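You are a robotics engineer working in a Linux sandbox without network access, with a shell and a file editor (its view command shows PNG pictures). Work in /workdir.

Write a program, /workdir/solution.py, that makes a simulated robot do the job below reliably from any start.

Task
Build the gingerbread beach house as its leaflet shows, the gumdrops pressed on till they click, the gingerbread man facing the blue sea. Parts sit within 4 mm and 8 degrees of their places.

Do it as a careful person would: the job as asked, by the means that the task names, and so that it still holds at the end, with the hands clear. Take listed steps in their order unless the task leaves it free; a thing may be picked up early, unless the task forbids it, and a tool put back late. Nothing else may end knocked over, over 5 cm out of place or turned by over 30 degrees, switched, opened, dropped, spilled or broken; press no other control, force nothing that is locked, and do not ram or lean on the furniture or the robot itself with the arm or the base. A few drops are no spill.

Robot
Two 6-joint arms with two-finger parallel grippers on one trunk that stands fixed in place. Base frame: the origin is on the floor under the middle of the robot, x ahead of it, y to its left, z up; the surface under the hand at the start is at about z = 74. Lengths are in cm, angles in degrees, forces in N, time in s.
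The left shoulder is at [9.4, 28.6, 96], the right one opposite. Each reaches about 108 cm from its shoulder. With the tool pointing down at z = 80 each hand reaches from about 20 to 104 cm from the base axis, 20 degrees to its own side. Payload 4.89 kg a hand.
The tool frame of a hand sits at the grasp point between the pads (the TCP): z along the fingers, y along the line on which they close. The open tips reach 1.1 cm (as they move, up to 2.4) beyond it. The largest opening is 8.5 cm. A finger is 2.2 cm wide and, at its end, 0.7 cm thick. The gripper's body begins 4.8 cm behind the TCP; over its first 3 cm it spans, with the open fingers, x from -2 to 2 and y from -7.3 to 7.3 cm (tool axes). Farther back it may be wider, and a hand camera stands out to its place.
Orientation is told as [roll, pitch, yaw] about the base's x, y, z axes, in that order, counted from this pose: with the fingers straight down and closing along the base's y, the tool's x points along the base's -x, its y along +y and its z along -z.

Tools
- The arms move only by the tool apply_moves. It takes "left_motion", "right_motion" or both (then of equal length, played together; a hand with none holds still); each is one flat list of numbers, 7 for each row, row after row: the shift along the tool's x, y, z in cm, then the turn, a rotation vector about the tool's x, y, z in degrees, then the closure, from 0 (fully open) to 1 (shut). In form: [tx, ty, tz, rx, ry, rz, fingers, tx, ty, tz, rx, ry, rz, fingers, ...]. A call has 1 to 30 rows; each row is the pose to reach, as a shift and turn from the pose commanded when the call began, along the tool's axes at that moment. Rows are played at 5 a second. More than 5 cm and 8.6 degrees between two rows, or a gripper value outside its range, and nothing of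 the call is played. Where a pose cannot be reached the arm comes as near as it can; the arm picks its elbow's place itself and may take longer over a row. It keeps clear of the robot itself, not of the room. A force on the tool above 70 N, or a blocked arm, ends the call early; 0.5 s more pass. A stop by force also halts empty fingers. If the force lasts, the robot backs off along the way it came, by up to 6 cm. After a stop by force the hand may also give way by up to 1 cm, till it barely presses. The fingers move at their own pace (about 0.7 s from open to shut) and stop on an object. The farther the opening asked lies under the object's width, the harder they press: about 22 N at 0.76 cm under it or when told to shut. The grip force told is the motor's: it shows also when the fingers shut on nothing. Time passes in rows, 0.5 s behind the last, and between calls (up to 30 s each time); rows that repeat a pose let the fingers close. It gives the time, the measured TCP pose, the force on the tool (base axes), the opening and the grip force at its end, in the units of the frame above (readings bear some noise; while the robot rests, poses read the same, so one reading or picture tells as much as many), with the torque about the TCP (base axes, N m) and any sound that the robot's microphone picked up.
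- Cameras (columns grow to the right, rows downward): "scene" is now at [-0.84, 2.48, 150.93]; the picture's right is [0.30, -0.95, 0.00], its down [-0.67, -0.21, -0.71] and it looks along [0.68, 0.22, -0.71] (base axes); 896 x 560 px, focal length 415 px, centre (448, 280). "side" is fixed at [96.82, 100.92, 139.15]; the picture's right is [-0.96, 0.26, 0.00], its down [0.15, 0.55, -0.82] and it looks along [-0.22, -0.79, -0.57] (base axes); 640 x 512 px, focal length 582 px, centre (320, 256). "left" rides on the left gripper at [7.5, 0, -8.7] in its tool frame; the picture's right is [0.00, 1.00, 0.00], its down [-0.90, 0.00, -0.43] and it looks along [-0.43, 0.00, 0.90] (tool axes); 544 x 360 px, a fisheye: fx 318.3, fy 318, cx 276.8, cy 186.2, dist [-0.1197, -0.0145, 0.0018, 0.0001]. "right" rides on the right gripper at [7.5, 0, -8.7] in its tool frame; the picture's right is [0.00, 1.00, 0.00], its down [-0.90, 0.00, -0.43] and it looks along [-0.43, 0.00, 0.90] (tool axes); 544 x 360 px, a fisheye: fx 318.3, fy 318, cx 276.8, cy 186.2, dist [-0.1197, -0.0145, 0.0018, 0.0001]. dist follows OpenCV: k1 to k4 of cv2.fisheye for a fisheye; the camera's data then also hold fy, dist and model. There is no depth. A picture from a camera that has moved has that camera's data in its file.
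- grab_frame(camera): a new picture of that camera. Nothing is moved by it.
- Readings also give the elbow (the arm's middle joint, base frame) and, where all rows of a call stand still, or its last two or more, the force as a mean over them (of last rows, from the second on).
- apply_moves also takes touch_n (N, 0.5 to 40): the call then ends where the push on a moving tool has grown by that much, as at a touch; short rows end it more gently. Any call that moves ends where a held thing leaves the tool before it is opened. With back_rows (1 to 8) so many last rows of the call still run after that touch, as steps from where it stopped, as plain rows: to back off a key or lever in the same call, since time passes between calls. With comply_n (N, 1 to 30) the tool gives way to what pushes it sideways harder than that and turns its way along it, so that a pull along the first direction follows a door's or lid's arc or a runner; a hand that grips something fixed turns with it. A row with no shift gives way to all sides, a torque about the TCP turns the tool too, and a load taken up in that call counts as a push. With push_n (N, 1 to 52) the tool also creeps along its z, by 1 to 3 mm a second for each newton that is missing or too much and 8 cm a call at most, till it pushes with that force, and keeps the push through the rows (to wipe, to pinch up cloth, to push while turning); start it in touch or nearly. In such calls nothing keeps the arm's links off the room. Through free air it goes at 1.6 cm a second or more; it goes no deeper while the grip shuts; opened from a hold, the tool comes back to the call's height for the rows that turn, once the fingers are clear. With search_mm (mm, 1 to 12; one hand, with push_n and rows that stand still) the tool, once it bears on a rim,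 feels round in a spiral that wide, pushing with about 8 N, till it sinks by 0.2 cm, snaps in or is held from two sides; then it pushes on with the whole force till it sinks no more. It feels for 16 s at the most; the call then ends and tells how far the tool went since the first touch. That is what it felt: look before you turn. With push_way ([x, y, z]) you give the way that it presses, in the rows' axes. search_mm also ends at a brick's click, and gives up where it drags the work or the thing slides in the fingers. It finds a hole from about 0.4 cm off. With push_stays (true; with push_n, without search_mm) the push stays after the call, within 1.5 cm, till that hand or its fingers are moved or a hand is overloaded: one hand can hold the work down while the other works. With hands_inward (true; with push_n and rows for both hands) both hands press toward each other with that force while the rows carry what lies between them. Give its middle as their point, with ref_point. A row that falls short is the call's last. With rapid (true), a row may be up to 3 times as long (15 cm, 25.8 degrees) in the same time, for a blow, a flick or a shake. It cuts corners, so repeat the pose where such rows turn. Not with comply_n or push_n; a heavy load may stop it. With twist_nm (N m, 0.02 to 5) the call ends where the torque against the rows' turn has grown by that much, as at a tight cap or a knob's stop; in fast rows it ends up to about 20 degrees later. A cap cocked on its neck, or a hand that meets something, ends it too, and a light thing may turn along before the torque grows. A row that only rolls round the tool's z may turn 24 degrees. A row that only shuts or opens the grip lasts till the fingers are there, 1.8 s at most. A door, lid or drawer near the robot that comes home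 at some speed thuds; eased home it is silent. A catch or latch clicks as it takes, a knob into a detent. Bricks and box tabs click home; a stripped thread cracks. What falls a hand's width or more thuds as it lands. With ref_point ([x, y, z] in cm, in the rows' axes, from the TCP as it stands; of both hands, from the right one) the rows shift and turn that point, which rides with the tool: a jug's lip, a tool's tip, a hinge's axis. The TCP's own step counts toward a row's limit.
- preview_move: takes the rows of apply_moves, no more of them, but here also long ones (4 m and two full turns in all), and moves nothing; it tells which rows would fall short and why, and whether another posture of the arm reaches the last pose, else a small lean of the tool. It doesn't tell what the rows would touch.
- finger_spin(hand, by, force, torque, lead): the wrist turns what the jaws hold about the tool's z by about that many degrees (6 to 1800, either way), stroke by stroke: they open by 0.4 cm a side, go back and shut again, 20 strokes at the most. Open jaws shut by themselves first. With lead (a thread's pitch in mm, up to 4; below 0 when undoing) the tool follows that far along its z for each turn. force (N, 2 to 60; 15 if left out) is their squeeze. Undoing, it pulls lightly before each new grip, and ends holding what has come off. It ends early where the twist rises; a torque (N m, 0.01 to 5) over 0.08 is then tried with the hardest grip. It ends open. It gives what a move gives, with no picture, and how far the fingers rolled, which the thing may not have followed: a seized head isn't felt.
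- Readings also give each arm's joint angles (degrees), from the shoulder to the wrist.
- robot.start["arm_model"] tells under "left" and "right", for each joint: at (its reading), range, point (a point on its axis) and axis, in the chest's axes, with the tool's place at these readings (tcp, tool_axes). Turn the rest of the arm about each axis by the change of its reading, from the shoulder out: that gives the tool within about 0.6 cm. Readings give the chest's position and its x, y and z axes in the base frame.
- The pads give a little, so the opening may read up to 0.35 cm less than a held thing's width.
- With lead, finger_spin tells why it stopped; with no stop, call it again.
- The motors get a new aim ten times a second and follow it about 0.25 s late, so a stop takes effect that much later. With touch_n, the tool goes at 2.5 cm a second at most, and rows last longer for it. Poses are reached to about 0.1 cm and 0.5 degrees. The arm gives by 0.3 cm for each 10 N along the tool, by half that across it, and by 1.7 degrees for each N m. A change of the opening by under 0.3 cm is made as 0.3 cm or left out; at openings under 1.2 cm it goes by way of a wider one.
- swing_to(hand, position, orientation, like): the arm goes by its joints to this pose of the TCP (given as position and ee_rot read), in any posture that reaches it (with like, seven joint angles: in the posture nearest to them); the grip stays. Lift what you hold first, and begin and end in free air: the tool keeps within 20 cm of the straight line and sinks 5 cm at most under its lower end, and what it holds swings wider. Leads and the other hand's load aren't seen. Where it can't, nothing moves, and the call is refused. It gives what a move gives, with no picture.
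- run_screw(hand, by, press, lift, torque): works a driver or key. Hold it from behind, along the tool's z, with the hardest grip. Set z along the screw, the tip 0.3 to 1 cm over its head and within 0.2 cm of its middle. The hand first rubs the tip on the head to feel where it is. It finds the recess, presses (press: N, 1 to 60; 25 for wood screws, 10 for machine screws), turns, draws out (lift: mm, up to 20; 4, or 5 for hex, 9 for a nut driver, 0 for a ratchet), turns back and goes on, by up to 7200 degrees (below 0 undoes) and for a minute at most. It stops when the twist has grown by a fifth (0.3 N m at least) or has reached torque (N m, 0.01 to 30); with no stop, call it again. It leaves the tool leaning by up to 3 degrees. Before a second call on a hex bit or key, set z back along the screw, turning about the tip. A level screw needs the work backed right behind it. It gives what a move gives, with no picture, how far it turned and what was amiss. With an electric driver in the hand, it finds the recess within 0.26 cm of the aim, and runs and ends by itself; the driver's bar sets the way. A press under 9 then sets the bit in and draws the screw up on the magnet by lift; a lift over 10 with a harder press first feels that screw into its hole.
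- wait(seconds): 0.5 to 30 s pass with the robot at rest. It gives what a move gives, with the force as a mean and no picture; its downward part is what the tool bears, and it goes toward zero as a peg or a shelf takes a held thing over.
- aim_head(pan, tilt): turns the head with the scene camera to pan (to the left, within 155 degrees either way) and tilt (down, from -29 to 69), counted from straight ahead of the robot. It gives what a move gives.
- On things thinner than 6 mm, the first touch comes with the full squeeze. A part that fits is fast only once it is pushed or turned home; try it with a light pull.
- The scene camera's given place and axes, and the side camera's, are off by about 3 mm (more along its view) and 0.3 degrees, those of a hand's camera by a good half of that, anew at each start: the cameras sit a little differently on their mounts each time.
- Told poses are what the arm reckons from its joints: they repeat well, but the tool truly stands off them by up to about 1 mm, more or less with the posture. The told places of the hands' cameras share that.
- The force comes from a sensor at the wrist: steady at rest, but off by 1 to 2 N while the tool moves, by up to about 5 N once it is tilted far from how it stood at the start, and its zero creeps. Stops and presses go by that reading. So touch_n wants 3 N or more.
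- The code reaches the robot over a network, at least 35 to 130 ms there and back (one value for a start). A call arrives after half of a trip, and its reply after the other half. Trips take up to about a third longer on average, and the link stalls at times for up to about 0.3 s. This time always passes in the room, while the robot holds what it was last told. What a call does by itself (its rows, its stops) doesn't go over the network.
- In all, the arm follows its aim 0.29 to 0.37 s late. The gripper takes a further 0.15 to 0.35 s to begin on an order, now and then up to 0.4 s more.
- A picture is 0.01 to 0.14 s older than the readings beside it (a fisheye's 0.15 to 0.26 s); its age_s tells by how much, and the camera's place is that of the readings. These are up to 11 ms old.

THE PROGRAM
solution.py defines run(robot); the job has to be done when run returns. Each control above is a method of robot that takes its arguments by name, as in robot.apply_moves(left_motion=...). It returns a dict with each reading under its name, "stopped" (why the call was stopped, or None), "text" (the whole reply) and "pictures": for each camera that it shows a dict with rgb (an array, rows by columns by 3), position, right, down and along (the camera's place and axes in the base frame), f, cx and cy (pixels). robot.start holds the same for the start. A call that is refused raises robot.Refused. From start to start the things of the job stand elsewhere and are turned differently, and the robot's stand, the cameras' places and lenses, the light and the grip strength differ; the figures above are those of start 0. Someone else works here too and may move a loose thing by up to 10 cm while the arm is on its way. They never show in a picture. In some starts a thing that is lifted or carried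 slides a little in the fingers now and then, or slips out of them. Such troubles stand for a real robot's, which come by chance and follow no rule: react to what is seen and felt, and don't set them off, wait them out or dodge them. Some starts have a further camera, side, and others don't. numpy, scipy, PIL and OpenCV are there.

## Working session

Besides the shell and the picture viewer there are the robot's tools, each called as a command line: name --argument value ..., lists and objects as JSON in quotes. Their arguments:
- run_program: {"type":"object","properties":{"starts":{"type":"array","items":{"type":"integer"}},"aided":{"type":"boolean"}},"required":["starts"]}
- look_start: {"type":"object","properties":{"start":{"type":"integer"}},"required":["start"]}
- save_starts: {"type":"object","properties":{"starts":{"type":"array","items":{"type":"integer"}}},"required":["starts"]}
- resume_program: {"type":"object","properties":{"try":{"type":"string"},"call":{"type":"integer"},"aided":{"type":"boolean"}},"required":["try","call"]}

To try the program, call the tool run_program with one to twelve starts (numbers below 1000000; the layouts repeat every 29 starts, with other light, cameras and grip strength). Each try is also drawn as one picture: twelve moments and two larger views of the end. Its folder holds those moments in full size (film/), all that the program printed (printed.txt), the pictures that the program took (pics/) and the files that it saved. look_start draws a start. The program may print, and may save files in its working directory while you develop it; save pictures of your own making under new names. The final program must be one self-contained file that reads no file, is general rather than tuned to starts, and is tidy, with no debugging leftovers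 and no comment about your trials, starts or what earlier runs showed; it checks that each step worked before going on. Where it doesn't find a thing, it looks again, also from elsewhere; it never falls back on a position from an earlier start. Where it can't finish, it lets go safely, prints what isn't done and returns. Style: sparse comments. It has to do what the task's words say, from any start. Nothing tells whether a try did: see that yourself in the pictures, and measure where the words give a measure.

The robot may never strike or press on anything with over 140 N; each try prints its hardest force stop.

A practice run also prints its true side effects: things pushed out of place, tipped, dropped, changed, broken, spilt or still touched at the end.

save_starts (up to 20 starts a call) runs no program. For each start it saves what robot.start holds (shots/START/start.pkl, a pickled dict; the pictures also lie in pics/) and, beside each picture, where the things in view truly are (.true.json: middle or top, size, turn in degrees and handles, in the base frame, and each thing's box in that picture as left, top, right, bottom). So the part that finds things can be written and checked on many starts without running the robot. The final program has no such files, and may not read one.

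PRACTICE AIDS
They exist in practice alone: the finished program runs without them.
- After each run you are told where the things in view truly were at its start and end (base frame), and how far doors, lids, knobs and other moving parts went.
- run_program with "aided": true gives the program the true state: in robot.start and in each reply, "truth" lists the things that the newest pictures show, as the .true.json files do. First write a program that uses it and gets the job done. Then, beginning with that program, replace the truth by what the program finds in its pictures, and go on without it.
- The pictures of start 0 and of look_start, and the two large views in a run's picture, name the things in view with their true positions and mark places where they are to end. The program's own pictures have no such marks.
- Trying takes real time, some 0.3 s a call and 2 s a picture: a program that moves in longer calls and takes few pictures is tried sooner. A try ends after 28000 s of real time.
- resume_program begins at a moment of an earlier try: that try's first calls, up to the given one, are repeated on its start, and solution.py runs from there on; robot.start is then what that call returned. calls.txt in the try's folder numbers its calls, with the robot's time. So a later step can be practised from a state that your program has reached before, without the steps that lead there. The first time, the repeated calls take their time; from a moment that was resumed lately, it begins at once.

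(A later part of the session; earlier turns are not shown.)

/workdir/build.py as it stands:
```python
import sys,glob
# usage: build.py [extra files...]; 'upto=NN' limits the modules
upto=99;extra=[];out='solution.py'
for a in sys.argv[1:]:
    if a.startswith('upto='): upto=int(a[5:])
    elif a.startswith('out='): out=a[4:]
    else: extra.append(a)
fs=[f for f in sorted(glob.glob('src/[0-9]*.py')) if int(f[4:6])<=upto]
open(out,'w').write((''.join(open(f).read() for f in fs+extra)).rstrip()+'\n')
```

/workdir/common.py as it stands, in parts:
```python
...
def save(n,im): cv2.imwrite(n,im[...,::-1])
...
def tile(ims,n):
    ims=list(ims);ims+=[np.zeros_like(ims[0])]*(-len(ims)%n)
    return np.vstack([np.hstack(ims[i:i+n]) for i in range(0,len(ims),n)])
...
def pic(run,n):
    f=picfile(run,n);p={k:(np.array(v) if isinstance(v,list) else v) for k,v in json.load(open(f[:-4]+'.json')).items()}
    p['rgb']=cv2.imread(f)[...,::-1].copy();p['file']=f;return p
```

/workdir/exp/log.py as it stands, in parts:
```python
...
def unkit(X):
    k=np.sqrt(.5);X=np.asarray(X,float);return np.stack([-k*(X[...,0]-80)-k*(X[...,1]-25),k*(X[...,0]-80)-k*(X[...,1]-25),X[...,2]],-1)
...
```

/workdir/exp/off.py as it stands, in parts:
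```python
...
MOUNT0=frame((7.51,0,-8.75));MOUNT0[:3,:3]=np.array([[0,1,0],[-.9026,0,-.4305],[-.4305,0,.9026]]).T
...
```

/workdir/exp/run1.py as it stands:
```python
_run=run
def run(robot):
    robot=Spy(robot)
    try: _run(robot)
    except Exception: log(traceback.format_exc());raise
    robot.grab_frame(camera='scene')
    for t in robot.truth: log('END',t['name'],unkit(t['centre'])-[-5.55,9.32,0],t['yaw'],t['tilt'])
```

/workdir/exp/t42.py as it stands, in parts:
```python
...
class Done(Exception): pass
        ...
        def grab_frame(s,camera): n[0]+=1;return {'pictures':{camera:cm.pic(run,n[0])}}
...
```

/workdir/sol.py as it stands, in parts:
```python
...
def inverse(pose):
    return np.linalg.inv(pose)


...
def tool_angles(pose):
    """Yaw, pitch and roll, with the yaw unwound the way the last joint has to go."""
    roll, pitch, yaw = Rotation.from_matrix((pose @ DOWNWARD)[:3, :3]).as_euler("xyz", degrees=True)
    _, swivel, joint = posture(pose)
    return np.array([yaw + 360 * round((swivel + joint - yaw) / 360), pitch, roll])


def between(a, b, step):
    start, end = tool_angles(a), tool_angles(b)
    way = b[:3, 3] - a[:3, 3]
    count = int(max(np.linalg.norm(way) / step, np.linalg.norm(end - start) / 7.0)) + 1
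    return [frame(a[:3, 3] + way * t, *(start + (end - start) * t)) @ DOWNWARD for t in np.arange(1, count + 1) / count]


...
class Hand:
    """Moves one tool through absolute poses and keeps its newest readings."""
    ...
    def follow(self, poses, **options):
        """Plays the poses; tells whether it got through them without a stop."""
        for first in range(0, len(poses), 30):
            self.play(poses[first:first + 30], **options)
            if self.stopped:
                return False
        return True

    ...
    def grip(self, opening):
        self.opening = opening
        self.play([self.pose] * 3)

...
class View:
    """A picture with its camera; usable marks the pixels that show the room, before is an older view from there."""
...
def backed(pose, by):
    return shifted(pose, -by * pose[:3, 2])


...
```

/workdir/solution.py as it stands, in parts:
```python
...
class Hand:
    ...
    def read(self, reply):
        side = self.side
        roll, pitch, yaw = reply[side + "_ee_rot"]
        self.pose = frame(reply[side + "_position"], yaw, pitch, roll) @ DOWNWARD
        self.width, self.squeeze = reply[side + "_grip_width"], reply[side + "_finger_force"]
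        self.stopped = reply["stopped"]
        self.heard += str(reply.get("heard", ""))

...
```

View /workdir/o.png

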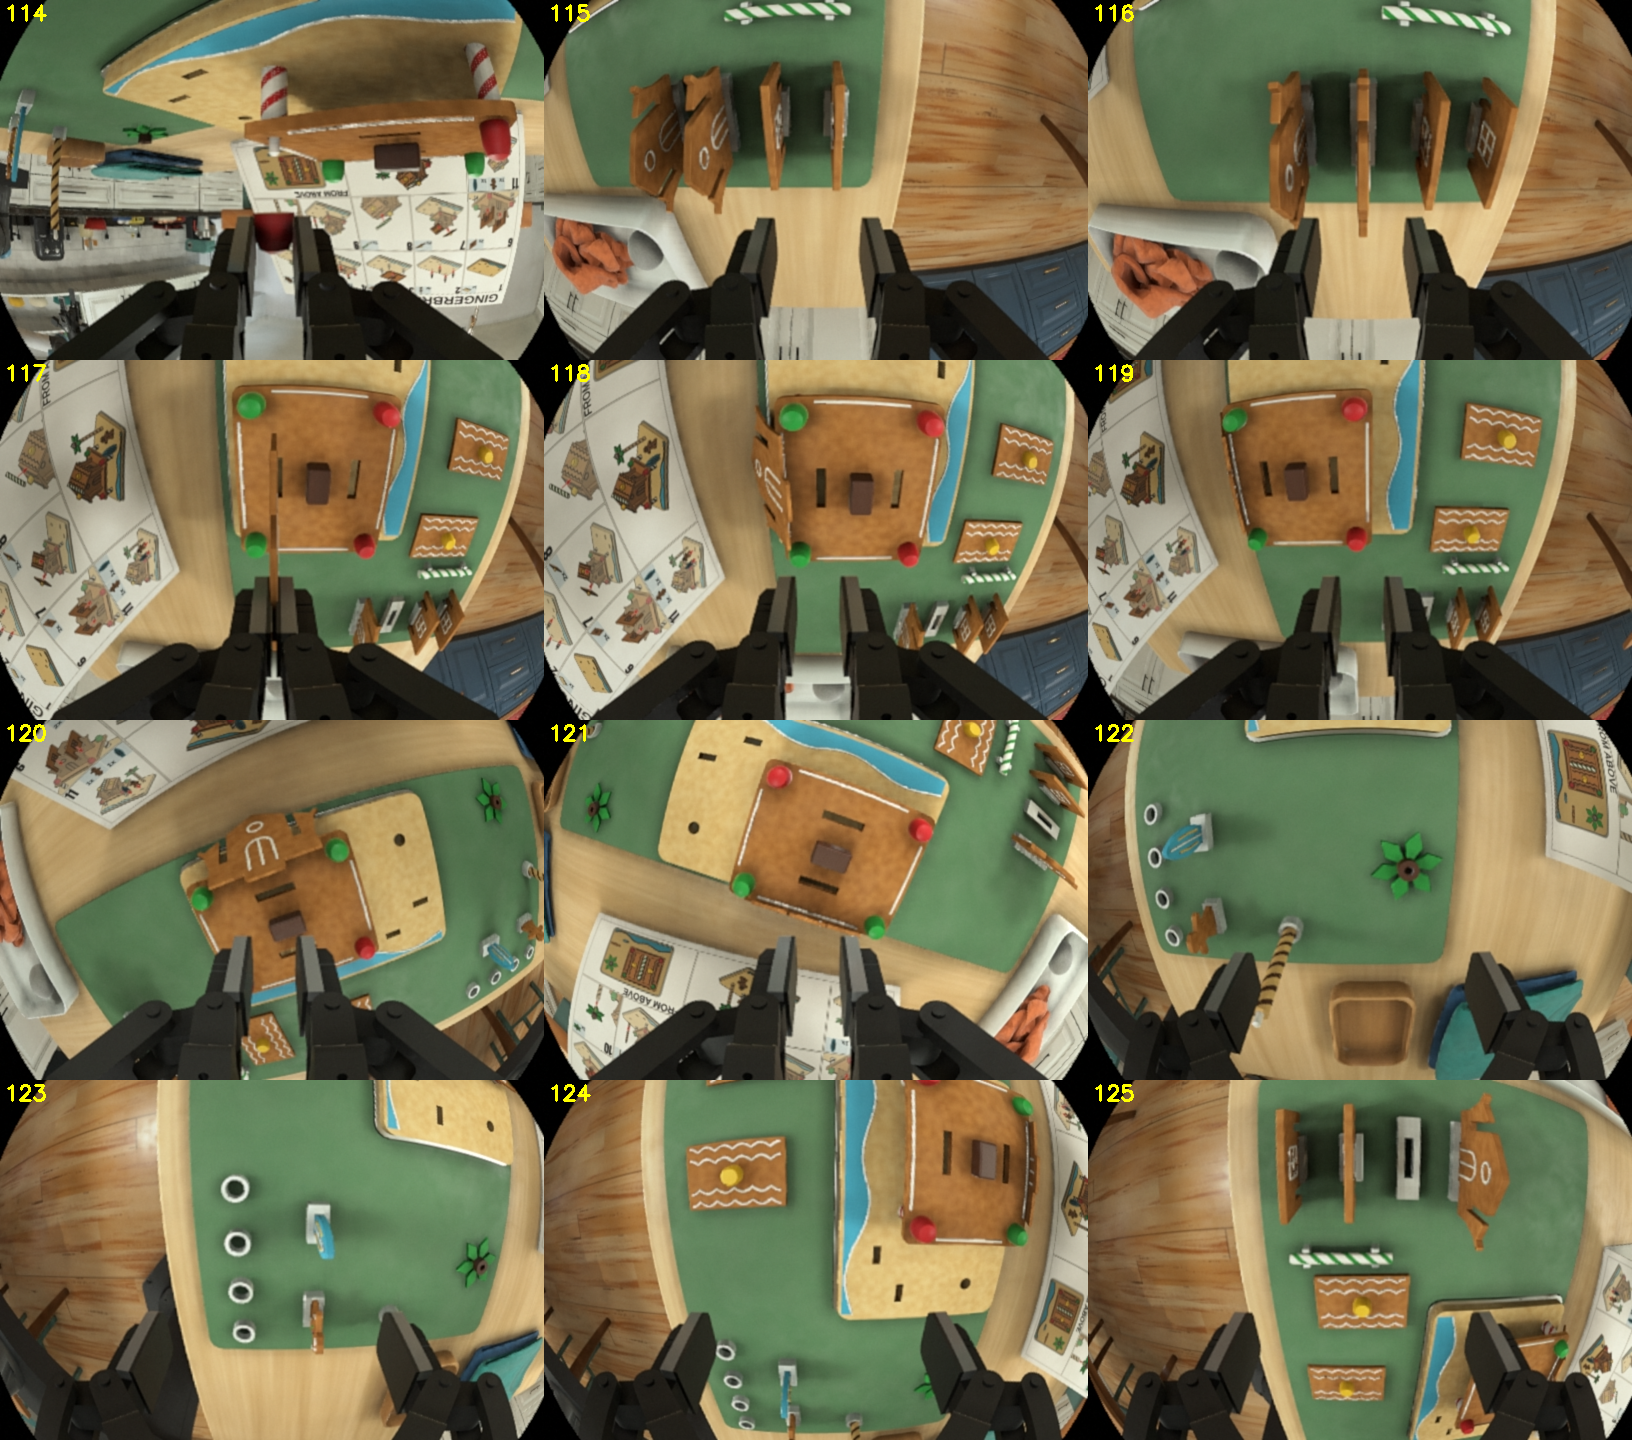

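```bash
cd /workdir && python3 build.py exp/log.py exp/run1.py && python3 -c "import ast;ast.parse(open('solution.py').read())"
```

```text
(no output)
```

run_program --starts '[258,257,256]' --aided true

```text
start 258: the program ran to its end; ended at 930 s after 554 calls; force stops 0; side effects: none; picture: runs/034_start258/film.png
truly, at the start (base frame, cm): candy stilt middle [59.9, 22.8, 77.9], turned -135.0 degrees; candy stilt middle [56.5, 19.4, 77.9], turned -135.0 degrees; candy stilt middle [53.1, 16.1, 77.9], turned -135.0 degrees; candy stilt middle [49.7, 12.7, 77.9], turned -135.0 degrees; gingerbread deck middle [106.3, 36.5, 76.0], turned -135.0 degrees; gingerbread gable middle [100.5, 44.5, 79.8], turned -135.0 degrees; gingerbread wall middle [94.0, 51.0, 77.6], turned -135.0 degrees; gingerbread roof middle [81.9, 40.3, 75.8], turned -135.0 degrees; gingerbread gable middle [97.2, 47.7, 79.8], turned -135.0 degrees; gingerbread wall middle [90.7, 54.2, 77.6], turned -135.0 degrees; gingerbread roof middle [75.4, 33.8, 75.8], turned -135.0 degrees; ridge candy middle [87.1, 45.5, 76.2], turned -135.0 degrees; palm trunk middle [61.3, 3.0, 81.6], turned -135.0 degrees; palm top middle [73.0, -0.2, 75.6], turned 90.0 degrees; cookie surfboard middle [62.6, 15.9, 78.6], turned -135.0 degrees; gingerbread man middle [56.4, 9.8, 78.3], turned -135.0 degrees
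truly, at the end (base frame, cm): candy stilt middle [83.3, 21.4, 78.3], turned -121.0 degrees; candy stilt middle [91.4, 29.5, 78.3], turned -135.0 degrees; candy stilt middle [89.7, 15.1, 78.3], turned -137.0 degrees; candy stilt middle [97.8, 23.1, 78.3], turned -120.0 degrees; gingerbread deck middle [90.5, 22.3, 80.8], turned -135.0 degrees; gingerbread gable middle [88.6, 24.2, 84.2], turned -135.0 degrees; gingerbread wall middle [88.4, 20.0, 83.1], turned 135.0 degrees; gingerbread roof middle [88.3, 20.1, 88.0], turned -134.0 degrees; gingerbread gable middle [92.7, 20.2, 84.2], turned -135.0 degrees; gingerbread wall middle [93.0, 24.4, 83.1], turned 135.0 degrees; gingerbread roof middle [92.8, 24.4, 88.0], turned -134.0 degrees; ridge candy middle [90.6, 22.2, 89.5], turned -134.0 degrees; palm trunk middle [83.4, 11.6, 82.0], turned -119.0 degrees; palm top middle [83.4, 11.6, 88.2], turned 75.0 degrees; cookie surfboard middle [79.0, 20.3, 79.0], turned -135.0 degrees; gingerbread man middle [78.0, 15.9, 78.6], turned -135.0 degrees
The beach house is built.

start 257: the program ran to its end; ended at 806 s after 452 calls; force stops 0; side effects: none; picture: runs/034_start257/film.png
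truly, at the start (base frame, cm): candy stilt middle [59.9, 22.8, 77.9], turned -135.0 degrees; candy stilt middle [56.5, 19.4, 77.9], turned -135.0 degrees; candy stilt middle [53.1, 16.1, 77.9], turned -135.0 degrees; candy stilt middle [49.7, 12.7, 77.9], turned -135.0 degrees; gingerbread deck middle [106.3, 36.5, 76.0], turned -135.0 degrees; gingerbread gable middle [100.5, 44.5, 79.8], turned -135.0 degrees; gingerbread wall middle [94.0, 51.0, 77.6], turned -135.0 degrees; gingerbread roof middle [83.9, 39.6, 75.8], turned 74.0 degrees; gingerbread gable middle [97.2, 47.7, 79.8], turned -135.0 degrees; gingerbread wall middle [90.7, 54.2, 77.6], turned -135.0 degrees; gingerbread roof middle [75.4, 33.8, 75.8], turned -135.0 degrees; ridge candy middle [87.1, 45.5, 76.2], turned -135.0 degrees; palm trunk middle [61.3, 3.0, 81.6], turned -135.0 degrees; palm top middle [70.6, 2.0, 75.6], turned 42.0 degrees; cookie surfboard middle [62.6, 15.9, 78.6], turned -135.0 degrees; gingerbread man middle [56.4, 9.8, 78.3], turned -135.0 degrees
truly, at the end (base frame, cm): candy stilt middle [83.3, 21.5, 78.3], turned -120.0 degrees; candy stilt middle [91.4, 29.6, 78.3], turned -135.0 degrees; candy stilt middle [89.7, 15.1, 78.3], turned -135.0 degrees; candy stilt middle [97.8, 23.2, 78.3], turned -121.0 degrees; gingerbread deck middle [90.6, 22.4, 80.8], turned -134.0 degrees; gingerbread gable middle [88.4, 24.3, 84.2], turned -135.0 degrees; gingerbread wall middle [88.3, 20.1, 83.1], turned 135.0 degrees; gingerbread roof middle [88.2, 20.2, 88.0], turned 46.0 degrees; gingerbread gable middle [92.6, 20.3, 84.2], turned -135.0 degrees; gingerbread wall middle [92.9, 24.7, 83.1], turned 135.0 degrees; gingerbread roof middle [92.7, 24.5, 88.0], turned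 -134.0 degrees; ridge candy middle [90.5, 22.3, 89.5], turned -134.0 degrees; palm trunk middle [83.4, 11.6, 82.0], turned -120.0 degrees; palm top middle [83.4, 11.6, 88.2], turned 73.0 degrees; cookie surfboard middle [79.0, 20.3, 79.0], turned -135.0 degrees; gingerbread man middle [78.0, 15.9, 78.6], turned -135.0 degrees
The beach house is built.

start 256: the program ran to its end; ended at 940 s after 547 calls; force stops 0; side effects: none; picture: runs/034_start256/film.png
truly, at the start (base frame, cm): candy stilt middle [59.9, 22.8, 77.9], turned -135.0 degrees; candy stilt middle [56.5, 19.4, 77.9], turned -135.0 degrees; candy stilt middle [53.1, 16.1, 77.9], turned -135.0 degrees; candy stilt middle [49.7, 12.7, 77.9], turned -135.0 degrees; gingerbread deck middle [104.9, 32.7, 76.0], turned -58.0 degrees; gingerbread gable middle [100.5, 44.5, 79.8], turned -135.0 degrees; gingerbread wall middle [94.0, 51.0, 77.6], turned -135.0 degrees; gingerbread roof middle [81.9, 40.3, 75.8], turned -135.0 degrees; gingerbread gable middle [97.2, 47.7, 79.8], turned -135.0 degrees; gingerbread wall middle [90.7, 54.2, 77.6], turned -135.0 degrees; gingerbread roof middle [75.4, 33.8, 75.8], turned -135.0 degrees; ridge candy middle [87.1, 45.5, 76.2], turned -135.0 degrees; palm trunk middle [61.3, 3.0, 81.6], turned -135.0 degrees; palm top middle [76.0, 3.3, 75.6], turned 141.0 degrees; cookie surfboard middle [62.6, 15.9, 78.6], turned -135.0 degrees; gingerbread man middle [56.4, 9.8, 78.3], turned -135.0 degrees
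truly, at the end (base frame, cm): candy stilt middle [83.3, 21.5, 78.3], turned -119.0 degrees; candy stilt middle [91.4, 29.6, 78.3], turned -147.0 degrees; candy stilt middle [89.7, 15.1, 78.3], turned -135.0 degrees; candy stilt middle [97.8, 23.2, 78.3], turned -121.0 degrees; gingerbread deck middle [90.5, 22.3, 80.8], turned -135.0 degrees; gingerbread gable middle [88.4, 24.3, 84.2], turned -135.0 degrees; gingerbread wall middle [88.2, 20.2, 83.1], turned 136.0 degrees; gingerbread roof middle [92.7, 24.6, 88.0], turned -134.0 degrees; gingerbread gable middle [92.5, 20.4, 84.3], turned -135.0 degrees; gingerbread wall middle [92.7, 24.6, 83.1], turned 135.0 degrees; gingerbread roof middle [88.2, 20.2, 88.0], turned -133.0 degrees; ridge candy middle [90.5, 22.4, 89.5], turned -134.0 degrees; palm trunk middle [83.5, 11.6, 82.0], turned -120.0 degrees; palm top middle [83.5, 11.7, 88.2], turned 135.0 degrees; cookie surfboard middle [79.0, 20.4, 79.0], turned -135.0 degrees; gingerbread man middle [77.9, 15.9, 78.6], turned -135.0 degrees
The beach house is built.
```

```bash
cd /workdir && python3 final.py >/dev/null; cat exp/t8.py; cat exp/r.sh; cat common.py | head -60; sed -n 1,60p exp/t42.py
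```

```text
from off import *
import re
KIND={s.kind.name:s.kind for s in STEPS}
def loadrun(run):
    L=open(run+'/log.txt').read().split('\n');b=[l for l in L if l.startswith('board [')][0].split();B=frame(eval(b[1]),float(b[2]))
    V=[View(cm.pic(run,n)) for n in range(2,9)]
    X=apply(B,np.insert(np.mgrid[-3:3:0.5,-3:3:0.5].reshape(2,-1).T,2,0,1));bal=SAND/np.median([pick(w.rgb,w.project(X)) for w in V],axis=(0,1,2))
    for w in V: w.rgb*=bal;w.hide_fingers(w.told@inverse(MOUNT0),8.5)
    B,fix,_=calibrate(B,V)
    def view(n,width):
        w=View(cm.pic(run,n),bal);w.pose=w.told@fix;w.tool=w.told@inverse(MOUNT0);w.hide_fingers(w.tool,width);return w
    return L,B,view
def blocks(L): return ['STEP '+b for b in '\n'.join(L).split('\nSTEP ')[1:]]
def pics(blk): return list(map(int,re.findall(r'pic left (\d+)',blk)))
#!/bin/bash
cd /workdir; f=$1; shift; PYTHONPATH=/workdir:/workdir/exp:$PYTHONPATH python3 exp/$f.py "$@"
import numpy as np, cv2, pickle, json, glob
def project(p,X):
    X=np.asarray(X,float)-np.asarray(p['position'])
    x=X@np.asarray(p['right']);y=X@np.asarray(p['down']);z=X@np.asarray(p['along'])
    if p.get('model')=='fisheye':
        r=np.hypot(x,y);t=np.arctan2(r,z);k=p['dist'];t2=t*t
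        s=t*(1+t2*(k[0]+t2*(k[1]+t2*(k[2]+t2*k[3]))))/np.maximum(r,1e-9)
        return np.stack([p['f']*x*s+p['cx'],p['fy']*y*s+p['cy']],-1)
    return np.stack([p['f']*x/z+p['cx'],p['f']*y/z+p['cy']],-1)
def ortho(p,c,yaw,w,h,z,res):
    a=np.radians(yaw);u=np.array([np.cos(a),np.sin(a),0]);v=np.array([-np.sin(a),np.cos(a),0])
    i,j=np.meshgrid(np.arange(int(w*res)),np.arange(int(h*res)))
    X=np.array([c[0],c[1],z])+((i+.5)/res-w/2)[...,None]*u+(h/2-(j+.5)/res)[...,None]*v
    m=project(p,X).astype(np.float32)
    return cv2.remap(p['rgb'],m[...,0],m[...,1],cv2.INTER_CUBIC)
def start(s): return pickle.load(open(f'shots/{s}/start.pkl','rb'))
def save(n,im): cv2.imwrite(n,im[...,::-1])
from scipy.spatial.transform import Rotation as Rot
R0=np.diag([-1.,1,-1])
def rot(v): return Rot.from_rotvec(np.asarray(v,float),degrees=True).as_matrix()
def rotvec(R): return Rot.from_matrix(R).as_rotvec(degrees=True)
def rz(a): return rot([0,0,a])
def tool(yaw,tilt=0): return rz(yaw)@rot([0,-tilt,0])@R0
def kit(u,v,z):
    k=np.sqrt(.5);return np.array([80-k*u+k*v,25-k*u-k*v,z])
def unkit(X):
    k=np.sqrt(.5);X=np.asarray(X,float);return np.stack([-k*(X[...,0]-80)-k*(X[...,1]-25),k*(X[...,0]-80)-k*(X[...,1]-25),X[...,2]],-1)
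def camR(p):
    M=np.stack([p['right'],p['down'],p['along']],1);U,_,V=np.linalg.svd(M);return U@V
def plane(p,o,a,b,w,h,res):
    i,j=np.meshgrid(np.arange(int(w*res)),np.arange(int(h*res)))
    X=np.asarray(o,float)+((i+.5)/res-w/2)[...,None]*np.asarray(a)+(h/2-(j+.5)/res)[...,None]*np.asarray(b)
    m=project(p,X).astype(np.float32)
    return cv2.remap(np.ascontiguousarray(p['rgb']),m[...,0],m[...,1],cv2.INTER_CUBIC)
def grid(im,w,h,res,step=1.0):
    im=im.copy();o=im.copy()
    for x in np.arange(-np.floor(w/2/step)*step,w/2,step):
        c=int(round((x+w/2)*res));cv2.line(o,(c,0),(c,im.shape[0]),(0,255,255),1);cv2.putText(im,f'{x:g}',(c+2,12),0,.4,(255,0,255),1)
    for y in np.arange(-np.floor(h/2/step)*step,h/2,step):
        c=int(round((h/2-y)*res));cv2.line(o,(0,c),(im.shape[1],c),(0,255,255),1);cv2.putText(im,f'{y:g}',(2,c-2),0,.4,(255,0,255),1)
    return cv2.addWeighted(im,.7,o,.3,0)
def corr(p,c):
    R=camR(p);q=dict(p);q['position']=p['position']+R@c[:3];R=R@rot(c[3:6]);q['right'],q['down'],q['along']=R.T;return q
U=kit(1,0,0)-kit(0,0,0);V=kit(0,1,0)-kit(0,0,0);Z=np.array([0,0,1.])
def load(run,cam='left',skip=True):
    out=[]
    for f in sorted(glob.glob(f'{run}/pics/*_{cam}.json')):
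        if skip and f.split('/')[-1].startswith('000_'): continue
        p={k:(np.array(v) if isinstance(v,list) else v) for k,v in json.load(open(f)).items()}
        p['rgb']=cv2.imread(f[:-5]+'.png')[...,::-1].copy();p['file']=f;out.append(p)
    return out
def tile(ims,n):
    ims=list(ims);ims+=[np.zeros_like(ims[0])]*(-len(ims)%n)
    return np.vstack([np.hstack(ims[i:i+n]) for i in range(0,len(ims),n)])
def picfile(run,n):
    f=[x for x in sorted(glob.glob(f'{run}/pics/*.png'),key=lambda x:int(x.split('/')[-1].split('_')[0])) if not x.split('/')[-1].startswith('000_')]
    return f[n-1]
def pic(run,n):
    f=picfile(run,n);p={k:(np.array(v) if isinstance(v,list) else v) for k,v in json.load(open(f[:-4]+'.json')).items()}
    p['rgb']=cv2.imread(f)[...,::-1].copy();p['file']=f;return p
# replay of find_board + survey from the recorded pictures: t42 MODULE RUNS...
import sys,importlib,pickle,time,glob;sys.path.insert(0,'/workdir')
import numpy as np, common as cm
S=importlib.import_module(sys.argv[1]);S.unkit=cm.unkit
import os
def lg(*a):
    if os.environ.get('V'): print(*[np.round(x,2) if isinstance(x,(np.ndarray,float)) else x for x in a])
S.log=lg
MOUNT0=S.frame((7.51,0,-8.75));MOUNT0[:3,:3]=np.array([[0,1,0],[-.9026,0,-.4305],[-.4305,0,.9026]]).T
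class Done(Exception): pass
def replay(run):
    b=S.Builder.__new__(S.Builder);n=[0]
    class R:
        def grab_frame(s,camera): n[0]+=1;return {'pictures':{camera:cm.pic(run,n[0])}}
    class H:
        width=8.5
        def move(s,*a,**k): pass
    b.robot=R();b.hand=b.helper=H();b.mount=MOUNT0;b.fix=np.eye(4);b.balance=1.0;b.ground=74.9
    b.board=b.mat=b.table=b.held=b.passed=None;b.snags=[];b.parts=[];b.fixed=[np.zeros((1,3))];b.clutter=np.zeros((0,3));b.stale=False;b.first_scan=[];b.rescan=[]
    b.travel=lambda *a:None;b.look_from=lambda *a:b.snap()
    b.survey(b.find_board());return b
if __name__=='__main__':
  res={}
  for run in sys.argv[2:]:
    t=time.time()
    try: b=replay(run)
    except Exception as e: print(run,'EXC',repr(e));continue
    print(run[5:],len(b.parts),round(time.time()-t),len(b.clutter),np.round(b.mat_frame()[1:]).astype(int).tolist(),' '.join(f"{p.kind.name[:2]}{p.share:.2f}"+(f'/{np.degrees(np.arccos(p.pose[2,2])):.0f}' if p.pose[2,2]<.998 else '') for p in b.parts).replace('0.','.'),flush=True)
    pickle.dump([(p.kind.name,p.pose,p.share) for p in b.parts],open(f'exp/sv_{sys.argv[1]}_{run[5:]}.pkl','wb'))
```

```bash
cd /workdir && grep -h "in hand" -B12 runs/03[24]*/log.txt | grep -E "STEP|in hand" | awk '/STEP/{k=$2;next}{print k, $0}' | grep gable | cut -c1-100 | sort -k4 | head -40; grep -n "STEP gable" -A26 runs/034_start258/log.txt | head -60 | cut -c1-190
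```

```text
489:STEP gable 0.87 [-28.27,-3.88,75.96] [45.12,-14.0,0.0] [45.08,-14.0,0.0] 0.0
490-  #330 t560/799 10  [-26.69,-11.94,91.75] F [0.9,0.2,0.0] w 3.49 0.1   
491-  #331 pic left 109
492-  #332 t562/802 5  [-26.57,-3.87,89.76] F [0.7,-0.5,0.1] w 3.49 0.1   
493-  #333 pic left 110
494-relook 0.85 0.85 0.75 [-0.02,-0.02,-0.03] [-0.04,-0.02,-0.42]
495-  #334 t564/804 3  [-27.17,-3.88,87.62] F [1.6,-0.5,0.1] w 1.79 0.1   
496-  #335 t566/805 8 t5 [-28.03,-3.89,84.38] F [0.4,0.1,0.2] w 1.79 0.0   
497-at grasp [-0.04,-0.04,-0.01]
498-  #336 t568/809 3  [-28.04,-3.88,84.37] F [0.4,-0.2,0.2] w 0.32 39.3   
499-  #337 t570/811 6  [-27.17,-3.97,89.36] F [-0.1,0.2,-1.1] w 0.29 38.4   held [0.9,-0.08,4.47] y-180 t0
500-  #338 t573/814 11  [-4.43,12.25,94.23] F [0.4,-0.3,-0.6] w 0.29 38.9   held [0.85,-0.05,4.46] y-180 t0
501-  #339 pic left 111
502-  #340 t575/817 7 t6 [-5.43,12.25,90.89] F [0.9,-0.3,-0.1] w 0.29 38.7   held [0.86,-0.06,4.41] y-180 t0
503-  #341 t577/819 5 t4 [-5.37,12.21,89.93] F [0.4,-1.4,-0.2] w 0.29 38.0   held [0.88,-0.02,4.45] y-180 t0
504-short (0, 0) 1.15 [-0.03,0.03]
505-  #342 t579/824 9 t4 [-5.38,12.31,88.76] F [0.3,0.4,1.5] w 0.29 38.4 TOUCH9  held [0.9,-0.06,4.48] y-180 t0
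506-short (0, 0) -0.02 [0.05,-0.03]
507-  #343 t581/828 3  [-5.38,12.31,88.76] F [0.3,0.1,0.5] w 1.79 0.0   
508-  #344 t583/830 7  [-3.98,12.3,94.14] F [-0.2,0.1,-0.3] w 1.79 0.1   
509-  #345 pic left 112
510-  #346 t585/832 5  [-3.96,4.27,96.15] F [0.2,-0.2,-0.5] w 1.79 0.1   
511-  #347 pic left 113
512-placed 0.51 [-0.1,0.04,-0.1] [1.25,0.28,0.67] 0.5
513-  #348 t588/836 13  [-5.27,13.03,95.46] F [0.1,-0.3,0.0] w 1.79 0.1   
514-  #349 pic left 114
515-  #350 t594/840 23  [-5.01,10.38,95.35] F [-0.2,-0.1,-0.2] w 1.79 0.1   
--
519:STEP gable 1.49 [-28.28,0.69,75.98] [45.14,-20.0,0.0] [45.08,-20.0,0.0] 0.0
520-  #352 t598/844 13  [-25.94,-7.35,91.48] F [0.8,0.3,-0.5] w 3.49 0.0   
521-  #353 pic left 116
522-  #354 t600/846 5  [-26.01,0.68,89.46] F [0.7,-0.3,0.0] w 3.49 0.1   
523-  #355 pic left 117
524-relook 0.84 0.86 0.79 [0.01,-0.02,-0.04] [-0.01,0.0,-0.1]
525-  #356 t601/848 3  [-26.77,0.72,87.39] F [0.8,-0.4,0.2] w 1.79 0.1   
526-  #357 t604/850 8 t5 [-27.89,0.69,84.46] F [0.3,-0.3,0.4] w 1.79 0.2   
527-at grasp [0.01,-0.02,-0.05]
528-  #358 t605/853 3  [-27.89,0.69,84.45] F [0.4,-0.2,0.5] w 0.32 39.5   
529-  #359 t607/858 6  [-26.7,0.72,89.3] F [0.4,0.0,-0.4] w 0.32 38.7   held [1.2,-0.04,4.46] y-180 t0
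530-  #360 t610/861 9  [-4.01,6.64,94.3] F [0.8,0.0,-0.6] w 0.32 39.2   held [1.21,0.01,4.45] y-180 t0
531-  #361 pic left 118
532-  #362 t612/863 8 t6 [-5.23,6.59,90.98] F [0.7,0.1,-0.4] w 0.32 39.1   held [1.22,0.03,4.43] y-180 t0
533-  #363 t614/865 5 t4 [-5.19,6.68,90.1] F [1.0,0.4,-0.1] w 0.32 38.8   held [1.25,-0.1,4.44] y-180 t0
534-short (0, 0) 1.24 [0.04,-0.04]
535-  #364 t617/871 10 t4 [-5.15,6.63,88.84] F [0.8,-0.2,0.5] w 0.32 39.1 TOUCH10  held [1.23,0.01,4.49] y-180 t0
536-short (0, 0) -0.02 [-0.02,-0.04]
537-  #365 t619/875 3  [-5.15,6.63,88.84] F [0.9,-0.1,-0.2] w 1.79 0.1   
538-  #366 t621/879 7  [-3.3,6.58,93.92] F [0.9,-0.5,-0.4] w 1.79 0.0   
539-  #367 pic left 119
540-  #368 t622/881 5  [-3.3,-1.4,95.85] F [0.4,0.2,-0.2] w 1.79 0.0   
541-  #369 pic left 120
542-placed 0.48 [-0.31,0.23,-0.31] [1.48,0.02,0.57] 0.44
543-  #370 t626/885 13  [-4.86,8.53,95.34] F [0.0,-0.2,-0.4] w 1.79 0.1   
544-  #371 pic left 121
545-  #372 t632/891 23  [-4.94,4.76,95.24] F [-0.4,-0.1,-0.3] w 1.79 0.1   
```

```bash
cd /workdir && python3 build.py out=sol.py && cat exp/off.py; cat > exp/t60.py <<'E'
from off import *
ims=[]
for run,P in eval(sys.argv[1]):
    run=glob.glob('runs/'+run)[0]
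    for n in P:
        p=cm.pic(run,n);T=View(p).told@inverse(MOUNT0)
        print(run[5:],n,np.round(cm.unkit(T[:3,3]),2),np.round(tool_angles(T),1))
        im=cv2.resize(p['rgb'][:330,160:400],None,fx=1.7,fy=1.7,interpolation=cv2.INTER_CUBIC);cv2.putText(im,f'{run[5:8]}:{run[-3:]}:{n}',(4,20),0,.7,(255,255,0),2);ims.append(im)
cm.save('o.png',cm.tile(ims,4))
E
exp/r.sh t60 "[('033*258',(116,117,118,119)),('034*258',(110,111,112,113))]"; sed -n '340,356p' runs/033_start258/calls.txt
```

```text
import sys,pickle,glob,json,time;sys.path.insert(0,'/workdir')
import common as cm
from common import kit,unkit,load,tile,save
from sol import *
np.set_printoptions(suppress=True,linewidth=200)
MOUNT0=frame((7.51,0,-8.75));MOUNT0[:3,:3]=np.array([[0,1,0],[-.9026,0,-.4305],[-.4305,0,.9026]]).T
def truth(s):
    T={}
    for f in glob.glob(f'shots/{s%29}/pics/*.true.json'):
        for t in json.load(open(f))['things']: T[(t['name'],tuple(t['centre']))]=t
    return list(T.values())
def views(run,B,opening=8.5):
    P=load(run);V=[View(p) for p in P]
    X=apply(B,np.array([[x,y,0] for x in np.linspace(-3,3,7) for y in np.linspace(-3,3,7)]))
    ref=np.median(np.concatenate([pick(v.rgb,v.project(X))[:,0] for v in V[-7:]]),0)
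    V=[View(p,SAND/ref) for p in P]
    for v in V: v.hide_fingers(v.told@inverse(MOUNT0),opening)
    return V
def draw(v,items,half=None,scale=3,reach=.2):
    im=np.clip(v.rgb,0,255).astype(np.uint8);im[v.usable==0]=im[v.usable==0]//2+30
    im=cv2.resize(im,None,fx=scale,fy=scale,interpolation=cv2.INTER_CUBIC)
    for shapes,T in items:
        X,m,s,w,bl=edge_offsets(v,shapes,T,reach)
        if not len(X): continue
        for a,b,k,z in zip(v.project(X),v.project(X+m*s[:,None]),w,bl):
            cv2.circle(im,tuple(np.round((a+.5)*scale-.5).astype(int).tolist()),1,(255,0,255) if k>0 else (255,255,255) if z else (0,0,255),-1)
            if k>0: cv2.circle(im,tuple(np.round((b+.5)*scale-.5).astype(int).tolist()),1,(0,255,255),-1)
    if half:
        c=(v.project(items[0][1][:3,3]+[0,0,half[1]])+.5)*scale;im=cv2.getRectSubPix(im,(half[0]*2,half[0]*2),tuple(c.tolist()))
    return im
033_start258 116 [-26.6   -3.83  89.69] [ 45.2 -13.9   0. ]
033_start258 117 [-4.57 12.36 94.16] [ 45.6 -14.   -0.1]
033_start258 118 [-3.88 12.3  93.82] [ 45.  -13.9   0. ]
033_start258 119 [-3.89  4.26 95.87] [ 45.  -13.9   0. ]
034_start258 110 [-26.58  -3.84  89.77] [ 45.1 -13.9  -0. ]
034_start258 111 [-4.45 12.28 94.23] [ 44.6 -13.9  -0. ]
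034_start258 112 [-3.99 12.33 94.14] [ 45.1 -13.9  -0. ]
034_start258 113 [-3.95  4.34 96.12] [ 45.  -14.2   0.2]
340 615.6 s grab_frame
341 617.4 s apply_moves
342 617.4 s grab_frame
343 618.9 s apply_moves
344 621.2 s apply_moves
345 623.1 s apply_moves
346 625.0 s apply_moves
347 628.0 s apply_moves
348 628.1 s grab_frame
349 630.2 s apply_moves
350 631.9 s apply_moves
351 634.4 s apply_moves
352 636.6 s apply_moves
353 638.7 s apply_moves
354 638.7 s grab_frame
355 640.5 s apply_moves
356 640.6 s grab_frame
```

View /workdir/o.png

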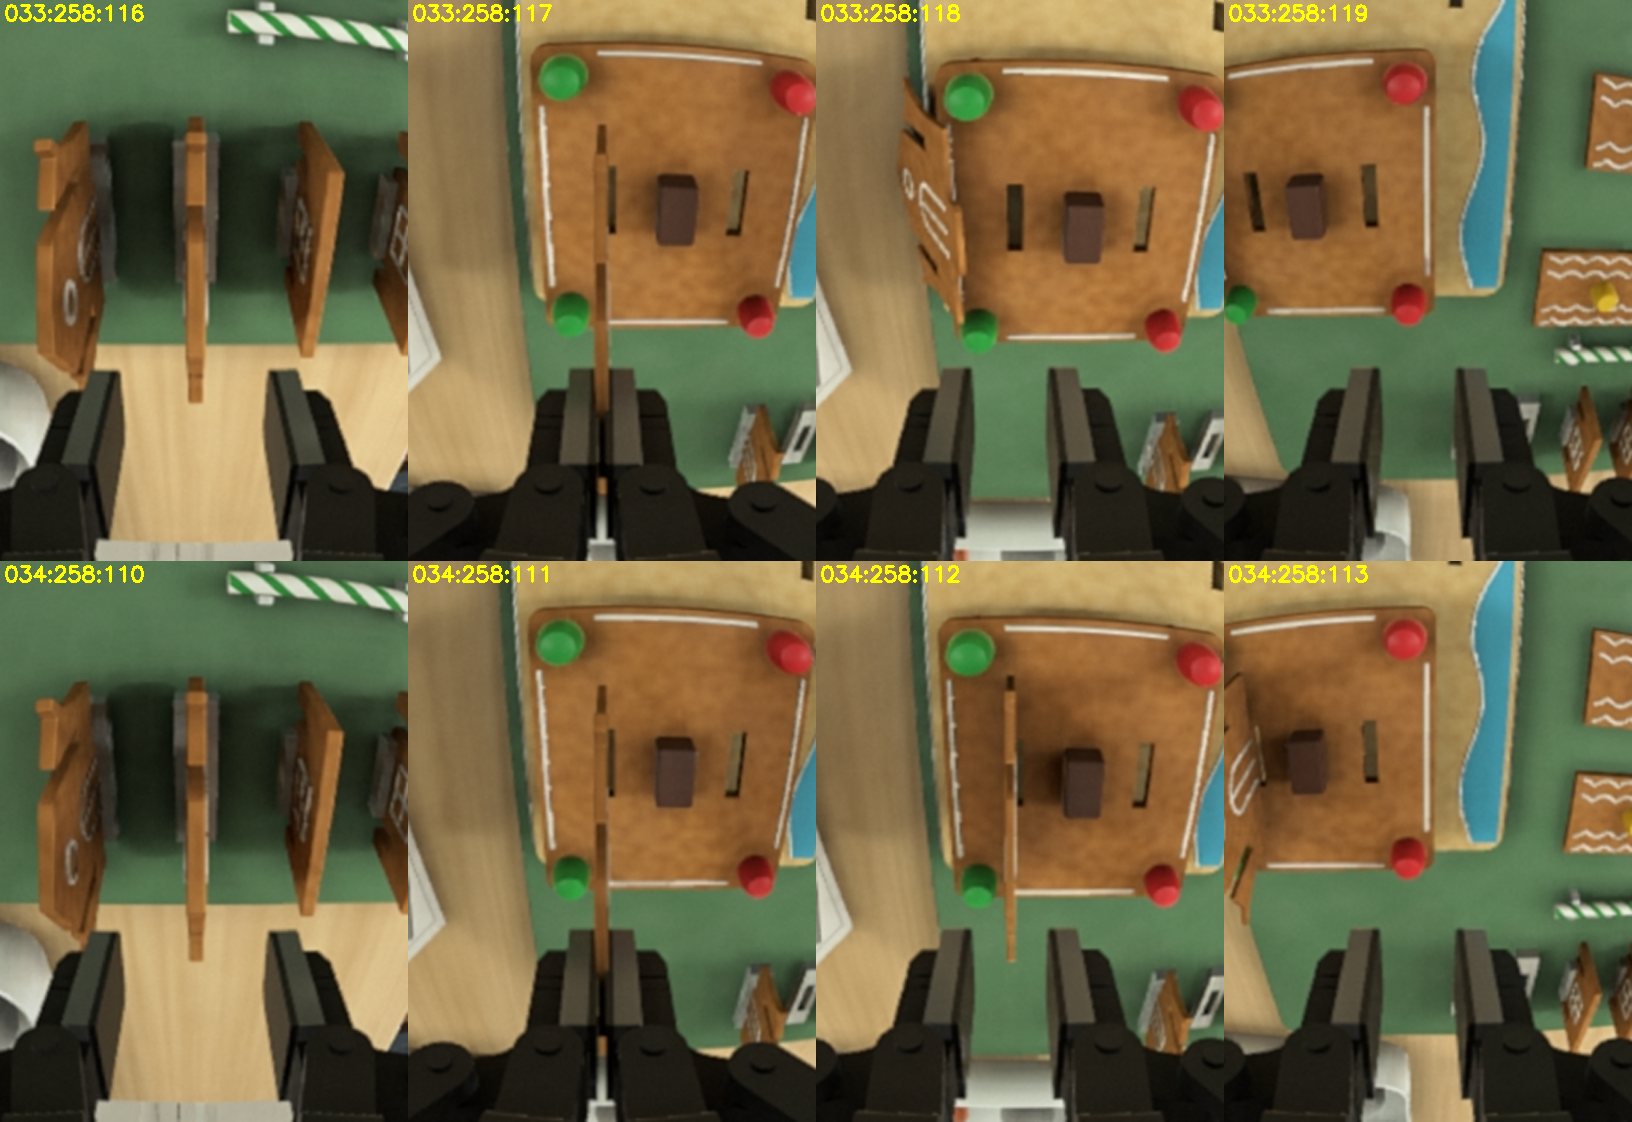

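```bash
cd /workdir && cat > exp/probe.py <<'E'
def run(robot):
    s=robot.start
    print({k:v for k,v in s.items() if k.startswith('left_') and 'joint' not in k and 'elbow' not in k},s['stopped'],s.get('heard'))
    for c in ('left','side','scene'):
        try: o=robot.grab_frame(camera=c)
        except robot.Refused: continue
        for t in o['truth']:
            if any(k in t['name'] for k in KEYS): print(c,t['name'],t['centre'],t['yaw'],t['tilt'])
E
(echo "KEYS=('gable','deck')"; cat exp/probe.py) > solution.py
```

```text
(no output)
```

resume_program --try "033_start258" --call 351 --aided true

```text
start 258: the program ran to its end; ended at 635 s after 3 calls; force stops 0; side effects: gb gable is still touched; picture: runs/035_start258/film.png
truly, at the start (base frame, cm): candy stilt middle [59.9, 22.8, 77.9], turned -135.0 degrees; candy stilt middle [56.5, 19.4, 77.9], turned -135.0 degrees; candy stilt middle [53.1, 16.1, 77.9], turned -135.0 degrees; candy stilt middle [49.7, 12.7, 77.9], turned -135.0 degrees; gingerbread deck middle [106.3, 36.5, 76.0], turned -135.0 degrees; gingerbread gable middle [100.5, 44.5, 79.8], turned -135.0 degrees; gingerbread wall middle [94.0, 51.0, 77.6], turned -135.0 degrees; gingerbread roof middle [81.9, 40.3, 75.8], turned -135.0 degrees; gingerbread gable middle [97.2, 47.7, 79.8], turned -135.0 degrees; gingerbread wall middle [90.7, 54.2, 77.6], turned -135.0 degrees; gingerbread roof middle [75.4, 33.8, 75.8], turned -135.0 degrees; ridge candy middle [87.1, 45.5, 76.2], turned -135.0 degrees; palm trunk middle [61.3, 3.0, 81.6], turned -135.0 degrees; palm top middle [73.0, -0.2, 75.6], turned 90.0 degrees; cookie surfboard middle [62.6, 15.9, 78.6], turned -135.0 degrees; gingerbread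 man middle [56.4, 9.8, 78.3], turned -135.0 degrees
truly, at the end (base frame, cm): candy stilt middle [83.4, 21.5, 78.3], turned -122.0 degrees; candy stilt middle [89.7, 15.1, 78.3], turned -135.0 degrees; gingerbread deck middle [90.5, 22.3, 80.8], turned -135.0 degrees; gingerbread gable middle [100.5, 44.5, 79.8], turned -135.0 degrees; gingerbread wall middle [94.0, 51.0, 77.6], turned -135.0 degrees; gingerbread roof middle [84.9, 40.7, 75.8], turned -134.0 degrees; gingerbread gable middle [92.6, 20.2, 84.2], turned -135.0 degrees; gingerbread wall middle [90.7, 54.2, 77.6], turned -135.0 degrees; gingerbread roof middle [75.4, 33.8, 75.8], turned -135.0 degrees; ridge candy middle [87.1, 45.5, 76.2], turned -135.0 degrees; palm trunk middle [61.3, 3.0, 81.6], turned -135.0 degrees; palm top middle [73.0, -0.2, 75.6], turned 90.0 degrees; cookie surfboard middle [62.6, 15.9, 78.6], turned -135.0 degrees; gingerbread man middle [56.4, 9.8, 78.3], turned -135.0 degrees; red gumdrop middle [83.4, 21.5, 81.3], turned 124.0 degrees; red gumdrop middle [91.4, 29.5, 81.3], turned 115.0 degrees
{'left_position': [92.4, 20.09, 88.67], 'left_ee_rot': [0.0, -14.0, 45.0], 'left_force': [0.4, 0.5, 3.9], 'left_wrist_torque': [-0.09, 0.14, -0.01], 'left_grip_width': 0.29, 'left_finger_force': 38.9} None None
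left gingerbread deck [90.5, 22.3, 80.8] -135.0 0
left gingerbread gable [100.5, 44.5, 79.8] -135.0 0
left gingerbread gable [92.6, 20.2, 84.2] -135.0 0
side gingerbread deck [90.5, 22.3, 80.8] -135.0 0
side gingerbread gable [100.5, 44.5, 79.8] -135.0 0
side gingerbread gable [92.6, 20.2, 84.2] -135.0 0
scene gingerbread deck [90.5, 22.3, 80.8] -135.0 0
scene gingerbread gable [100.5, 44.5, 79.8] -135.0 0
scene gingerbread gable [92.6, 20.2, 84.2] -135.0 0
```

resume_program --try "033_start258" --call 352 --aided true

```text
start 258: the program ran to its end; ended at 637 s after 3 calls; force stops 0; side effects: gb gable is still touched; picture: runs/036_start258/film.png
truly, at the start (base frame, cm): candy stilt middle [59.9, 22.8, 77.9], turned -135.0 degrees; candy stilt middle [56.5, 19.4, 77.9], turned -135.0 degrees; candy stilt middle [53.1, 16.1, 77.9], turned -135.0 degrees; candy stilt middle [49.7, 12.7, 77.9], turned -135.0 degrees; gingerbread deck middle [106.3, 36.5, 76.0], turned -135.0 degrees; gingerbread gable middle [100.5, 44.5, 79.8], turned -135.0 degrees; gingerbread wall middle [94.0, 51.0, 77.6], turned -135.0 degrees; gingerbread roof middle [81.9, 40.3, 75.8], turned -135.0 degrees; gingerbread gable middle [97.2, 47.7, 79.8], turned -135.0 degrees; gingerbread wall middle [90.7, 54.2, 77.6], turned -135.0 degrees; gingerbread roof middle [75.4, 33.8, 75.8], turned -135.0 degrees; ridge candy middle [87.1, 45.5, 76.2], turned -135.0 degrees; palm trunk middle [61.3, 3.0, 81.6], turned -135.0 degrees; palm top middle [73.0, -0.2, 75.6], turned 90.0 degrees; cookie surfboard middle [62.6, 15.9, 78.6], turned -135.0 degrees; gingerbread man middle [56.4, 9.8, 78.3], turned -135.0 degrees
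truly, at the end (base frame, cm): candy stilt middle [83.3, 21.5, 78.3], turned -122.0 degrees; candy stilt middle [89.7, 15.1, 78.3], turned -135.0 degrees; gingerbread deck middle [90.5, 22.3, 80.8], turned -135.0 degrees; gingerbread gable middle [100.5, 44.5, 79.8], turned -135.0 degrees; gingerbread wall middle [94.0, 51.0, 77.6], turned -135.0 degrees; gingerbread roof middle [84.9, 40.7, 75.8], turned -134.0 degrees; gingerbread gable middle [92.8, 20.0, 84.2], turned -135.0 degrees; gingerbread wall middle [90.7, 54.2, 77.6], turned -135.0 degrees; gingerbread roof middle [75.4, 33.8, 75.8], turned -135.0 degrees; ridge candy middle [87.1, 45.5, 76.2], turned -135.0 degrees; palm trunk middle [61.3, 3.0, 81.6], turned -135.0 degrees; palm top middle [73.0, -0.2, 75.6], turned 90.0 degrees; cookie surfboard middle [62.6, 15.9, 78.6], turned -135.0 degrees; gingerbread man middle [56.4, 9.8, 78.3], turned -135.0 degrees; red gumdrop middle [83.4, 21.5, 81.3], turned 124.0 degrees; red gumdrop middle [91.4, 29.6, 81.3], turned 115.0 degrees
{'left_position': [92.4, 20.09, 88.69], 'left_ee_rot': [0.0, -14.0, 45.0], 'left_force': [0.7, 0.2, -0.2], 'left_mean force': [0.64, 0.37, 0.04], 'left_wrist_torque': [-0.03, 0.13, 0.0], 'left_grip_width': 1.79, 'left_finger_force': 0.0} None None
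left gingerbread deck [90.5, 22.3, 80.8] -135.0 0
left gingerbread gable [100.5, 44.5, 79.8] -135.0 0
left gingerbread gable [92.8, 20.0, 84.2] -135.0 5
side gingerbread deck [90.5, 22.3, 80.8] -135.0 0
side gingerbread gable [100.5, 44.5, 79.8] -135.0 0
side gingerbread gable [92.8, 20.0, 84.2] -135.0 5
scene gingerbread deck [90.5, 22.3, 80.8] -135.0 0
scene gingerbread gable [100.5, 44.5, 79.8] -135.0 0
scene gingerbread gable [92.8, 20.0, 84.2] -135.0 5
```

```bash
cd /workdir && cat > exp/e60.py <<'E'
def run(robot):
    h=Hand(robot,'left');h.opening=.15
    def show(tag):
        o=robot.grab_frame(camera='left')
        print(tag,o['left_grip_width'],o['left_force'],[(t['centre'],t['tilt']) for t in o['truth'] if 'gable' in t['name'] and t['centre'][1]<30])
    show('start')
    h.grip(0.95);show('0.95')
    h.grip(1.8);show('1.8')
    clear=backed(h.pose,5.5);h.follow(between(h.pose,clear,1.2)+[clear]*2);show('clear')
    robot.wait(seconds=2);show('later')
E
python3 build.py upto=20 exp/e60.py
```

```text
(no output)
```

resume_program --try "033_start258" --call 351 --aided true

```text
start 258: the program crashed; ended at 635 s after 1 calls; force stops 0; side effects: gb gable is still touched; picture: runs/037_start258/film.png
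truly, at the start (base frame, cm): candy stilt middle [59.9, 22.8, 77.9], turned -135.0 degrees; candy stilt middle [56.5, 19.4, 77.9], turned -135.0 degrees; candy stilt middle [53.1, 16.1, 77.9], turned -135.0 degrees; candy stilt middle [49.7, 12.7, 77.9], turned -135.0 degrees; gingerbread deck middle [106.3, 36.5, 76.0], turned -135.0 degrees; gingerbread gable middle [100.5, 44.5, 79.8], turned -135.0 degrees; gingerbread wall middle [94.0, 51.0, 77.6], turned -135.0 degrees; gingerbread roof middle [81.9, 40.3, 75.8], turned -135.0 degrees; gingerbread gable middle [97.2, 47.7, 79.8], turned -135.0 degrees; gingerbread wall middle [90.7, 54.2, 77.6], turned -135.0 degrees; gingerbread roof middle [75.4, 33.8, 75.8], turned -135.0 degrees; ridge candy middle [87.1, 45.5, 76.2], turned -135.0 degrees; palm trunk middle [61.3, 3.0, 81.6], turned -135.0 degrees; palm top middle [73.0, -0.2, 75.6], turned 90.0 degrees; cookie surfboard middle [62.6, 15.9, 78.6], turned -135.0 degrees; gingerbread man middle [56.4, 9.8, 78.3], turned -135.0 degrees
truly, at the end (base frame, cm): candy stilt middle [83.4, 21.5, 78.3], turned -122.0 degrees; candy stilt middle [89.7, 15.1, 78.3], turned -135.0 degrees; gingerbread deck middle [90.5, 22.3, 80.8], turned -135.0 degrees; gingerbread gable middle [100.5, 44.5, 79.8], turned -135.0 degrees; gingerbread wall middle [94.0, 51.0, 77.6], turned -135.0 degrees; gingerbread roof middle [84.9, 40.7, 75.8], turned -134.0 degrees; gingerbread gable middle [92.6, 20.2, 84.2], turned -135.0 degrees; gingerbread wall middle [90.7, 54.2, 77.6], turned -135.0 degrees; gingerbread roof middle [75.4, 33.8, 75.8], turned -135.0 degrees; ridge candy middle [87.1, 45.5, 76.2], turned -135.0 degrees; palm trunk middle [61.3, 3.0, 81.6], turned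 -135.0 degrees; palm top middle [73.0, -0.2, 75.6], turned 90.0 degrees; cookie surfboard middle [62.6, 15.9, 78.6], turned -135.0 degrees; gingerbread man middle [56.4, 9.8, 78.3], turned -135.0 degrees; red gumdrop middle [83.4, 21.5, 81.3], turned 124.0 degrees; red gumdrop middle [91.4, 29.5, 81.3], turned 115.0 degrees
Traceback (most recent call last):
  File "solution.py", line 518, in run
    show('start')
    ~~~~^^^^^^^^^
  File "solution.py", line 517, in show
    print(tag,o['left_grip_width'],o['left_force'],[(t['centre'],t['tilt']) for t in o['truth'] if 'gable' in t['name'] and t['centre'][1]<30])
              ~^^^^^^^^^^^^^^^^^^^
KeyError: 'left_grip_width'
```

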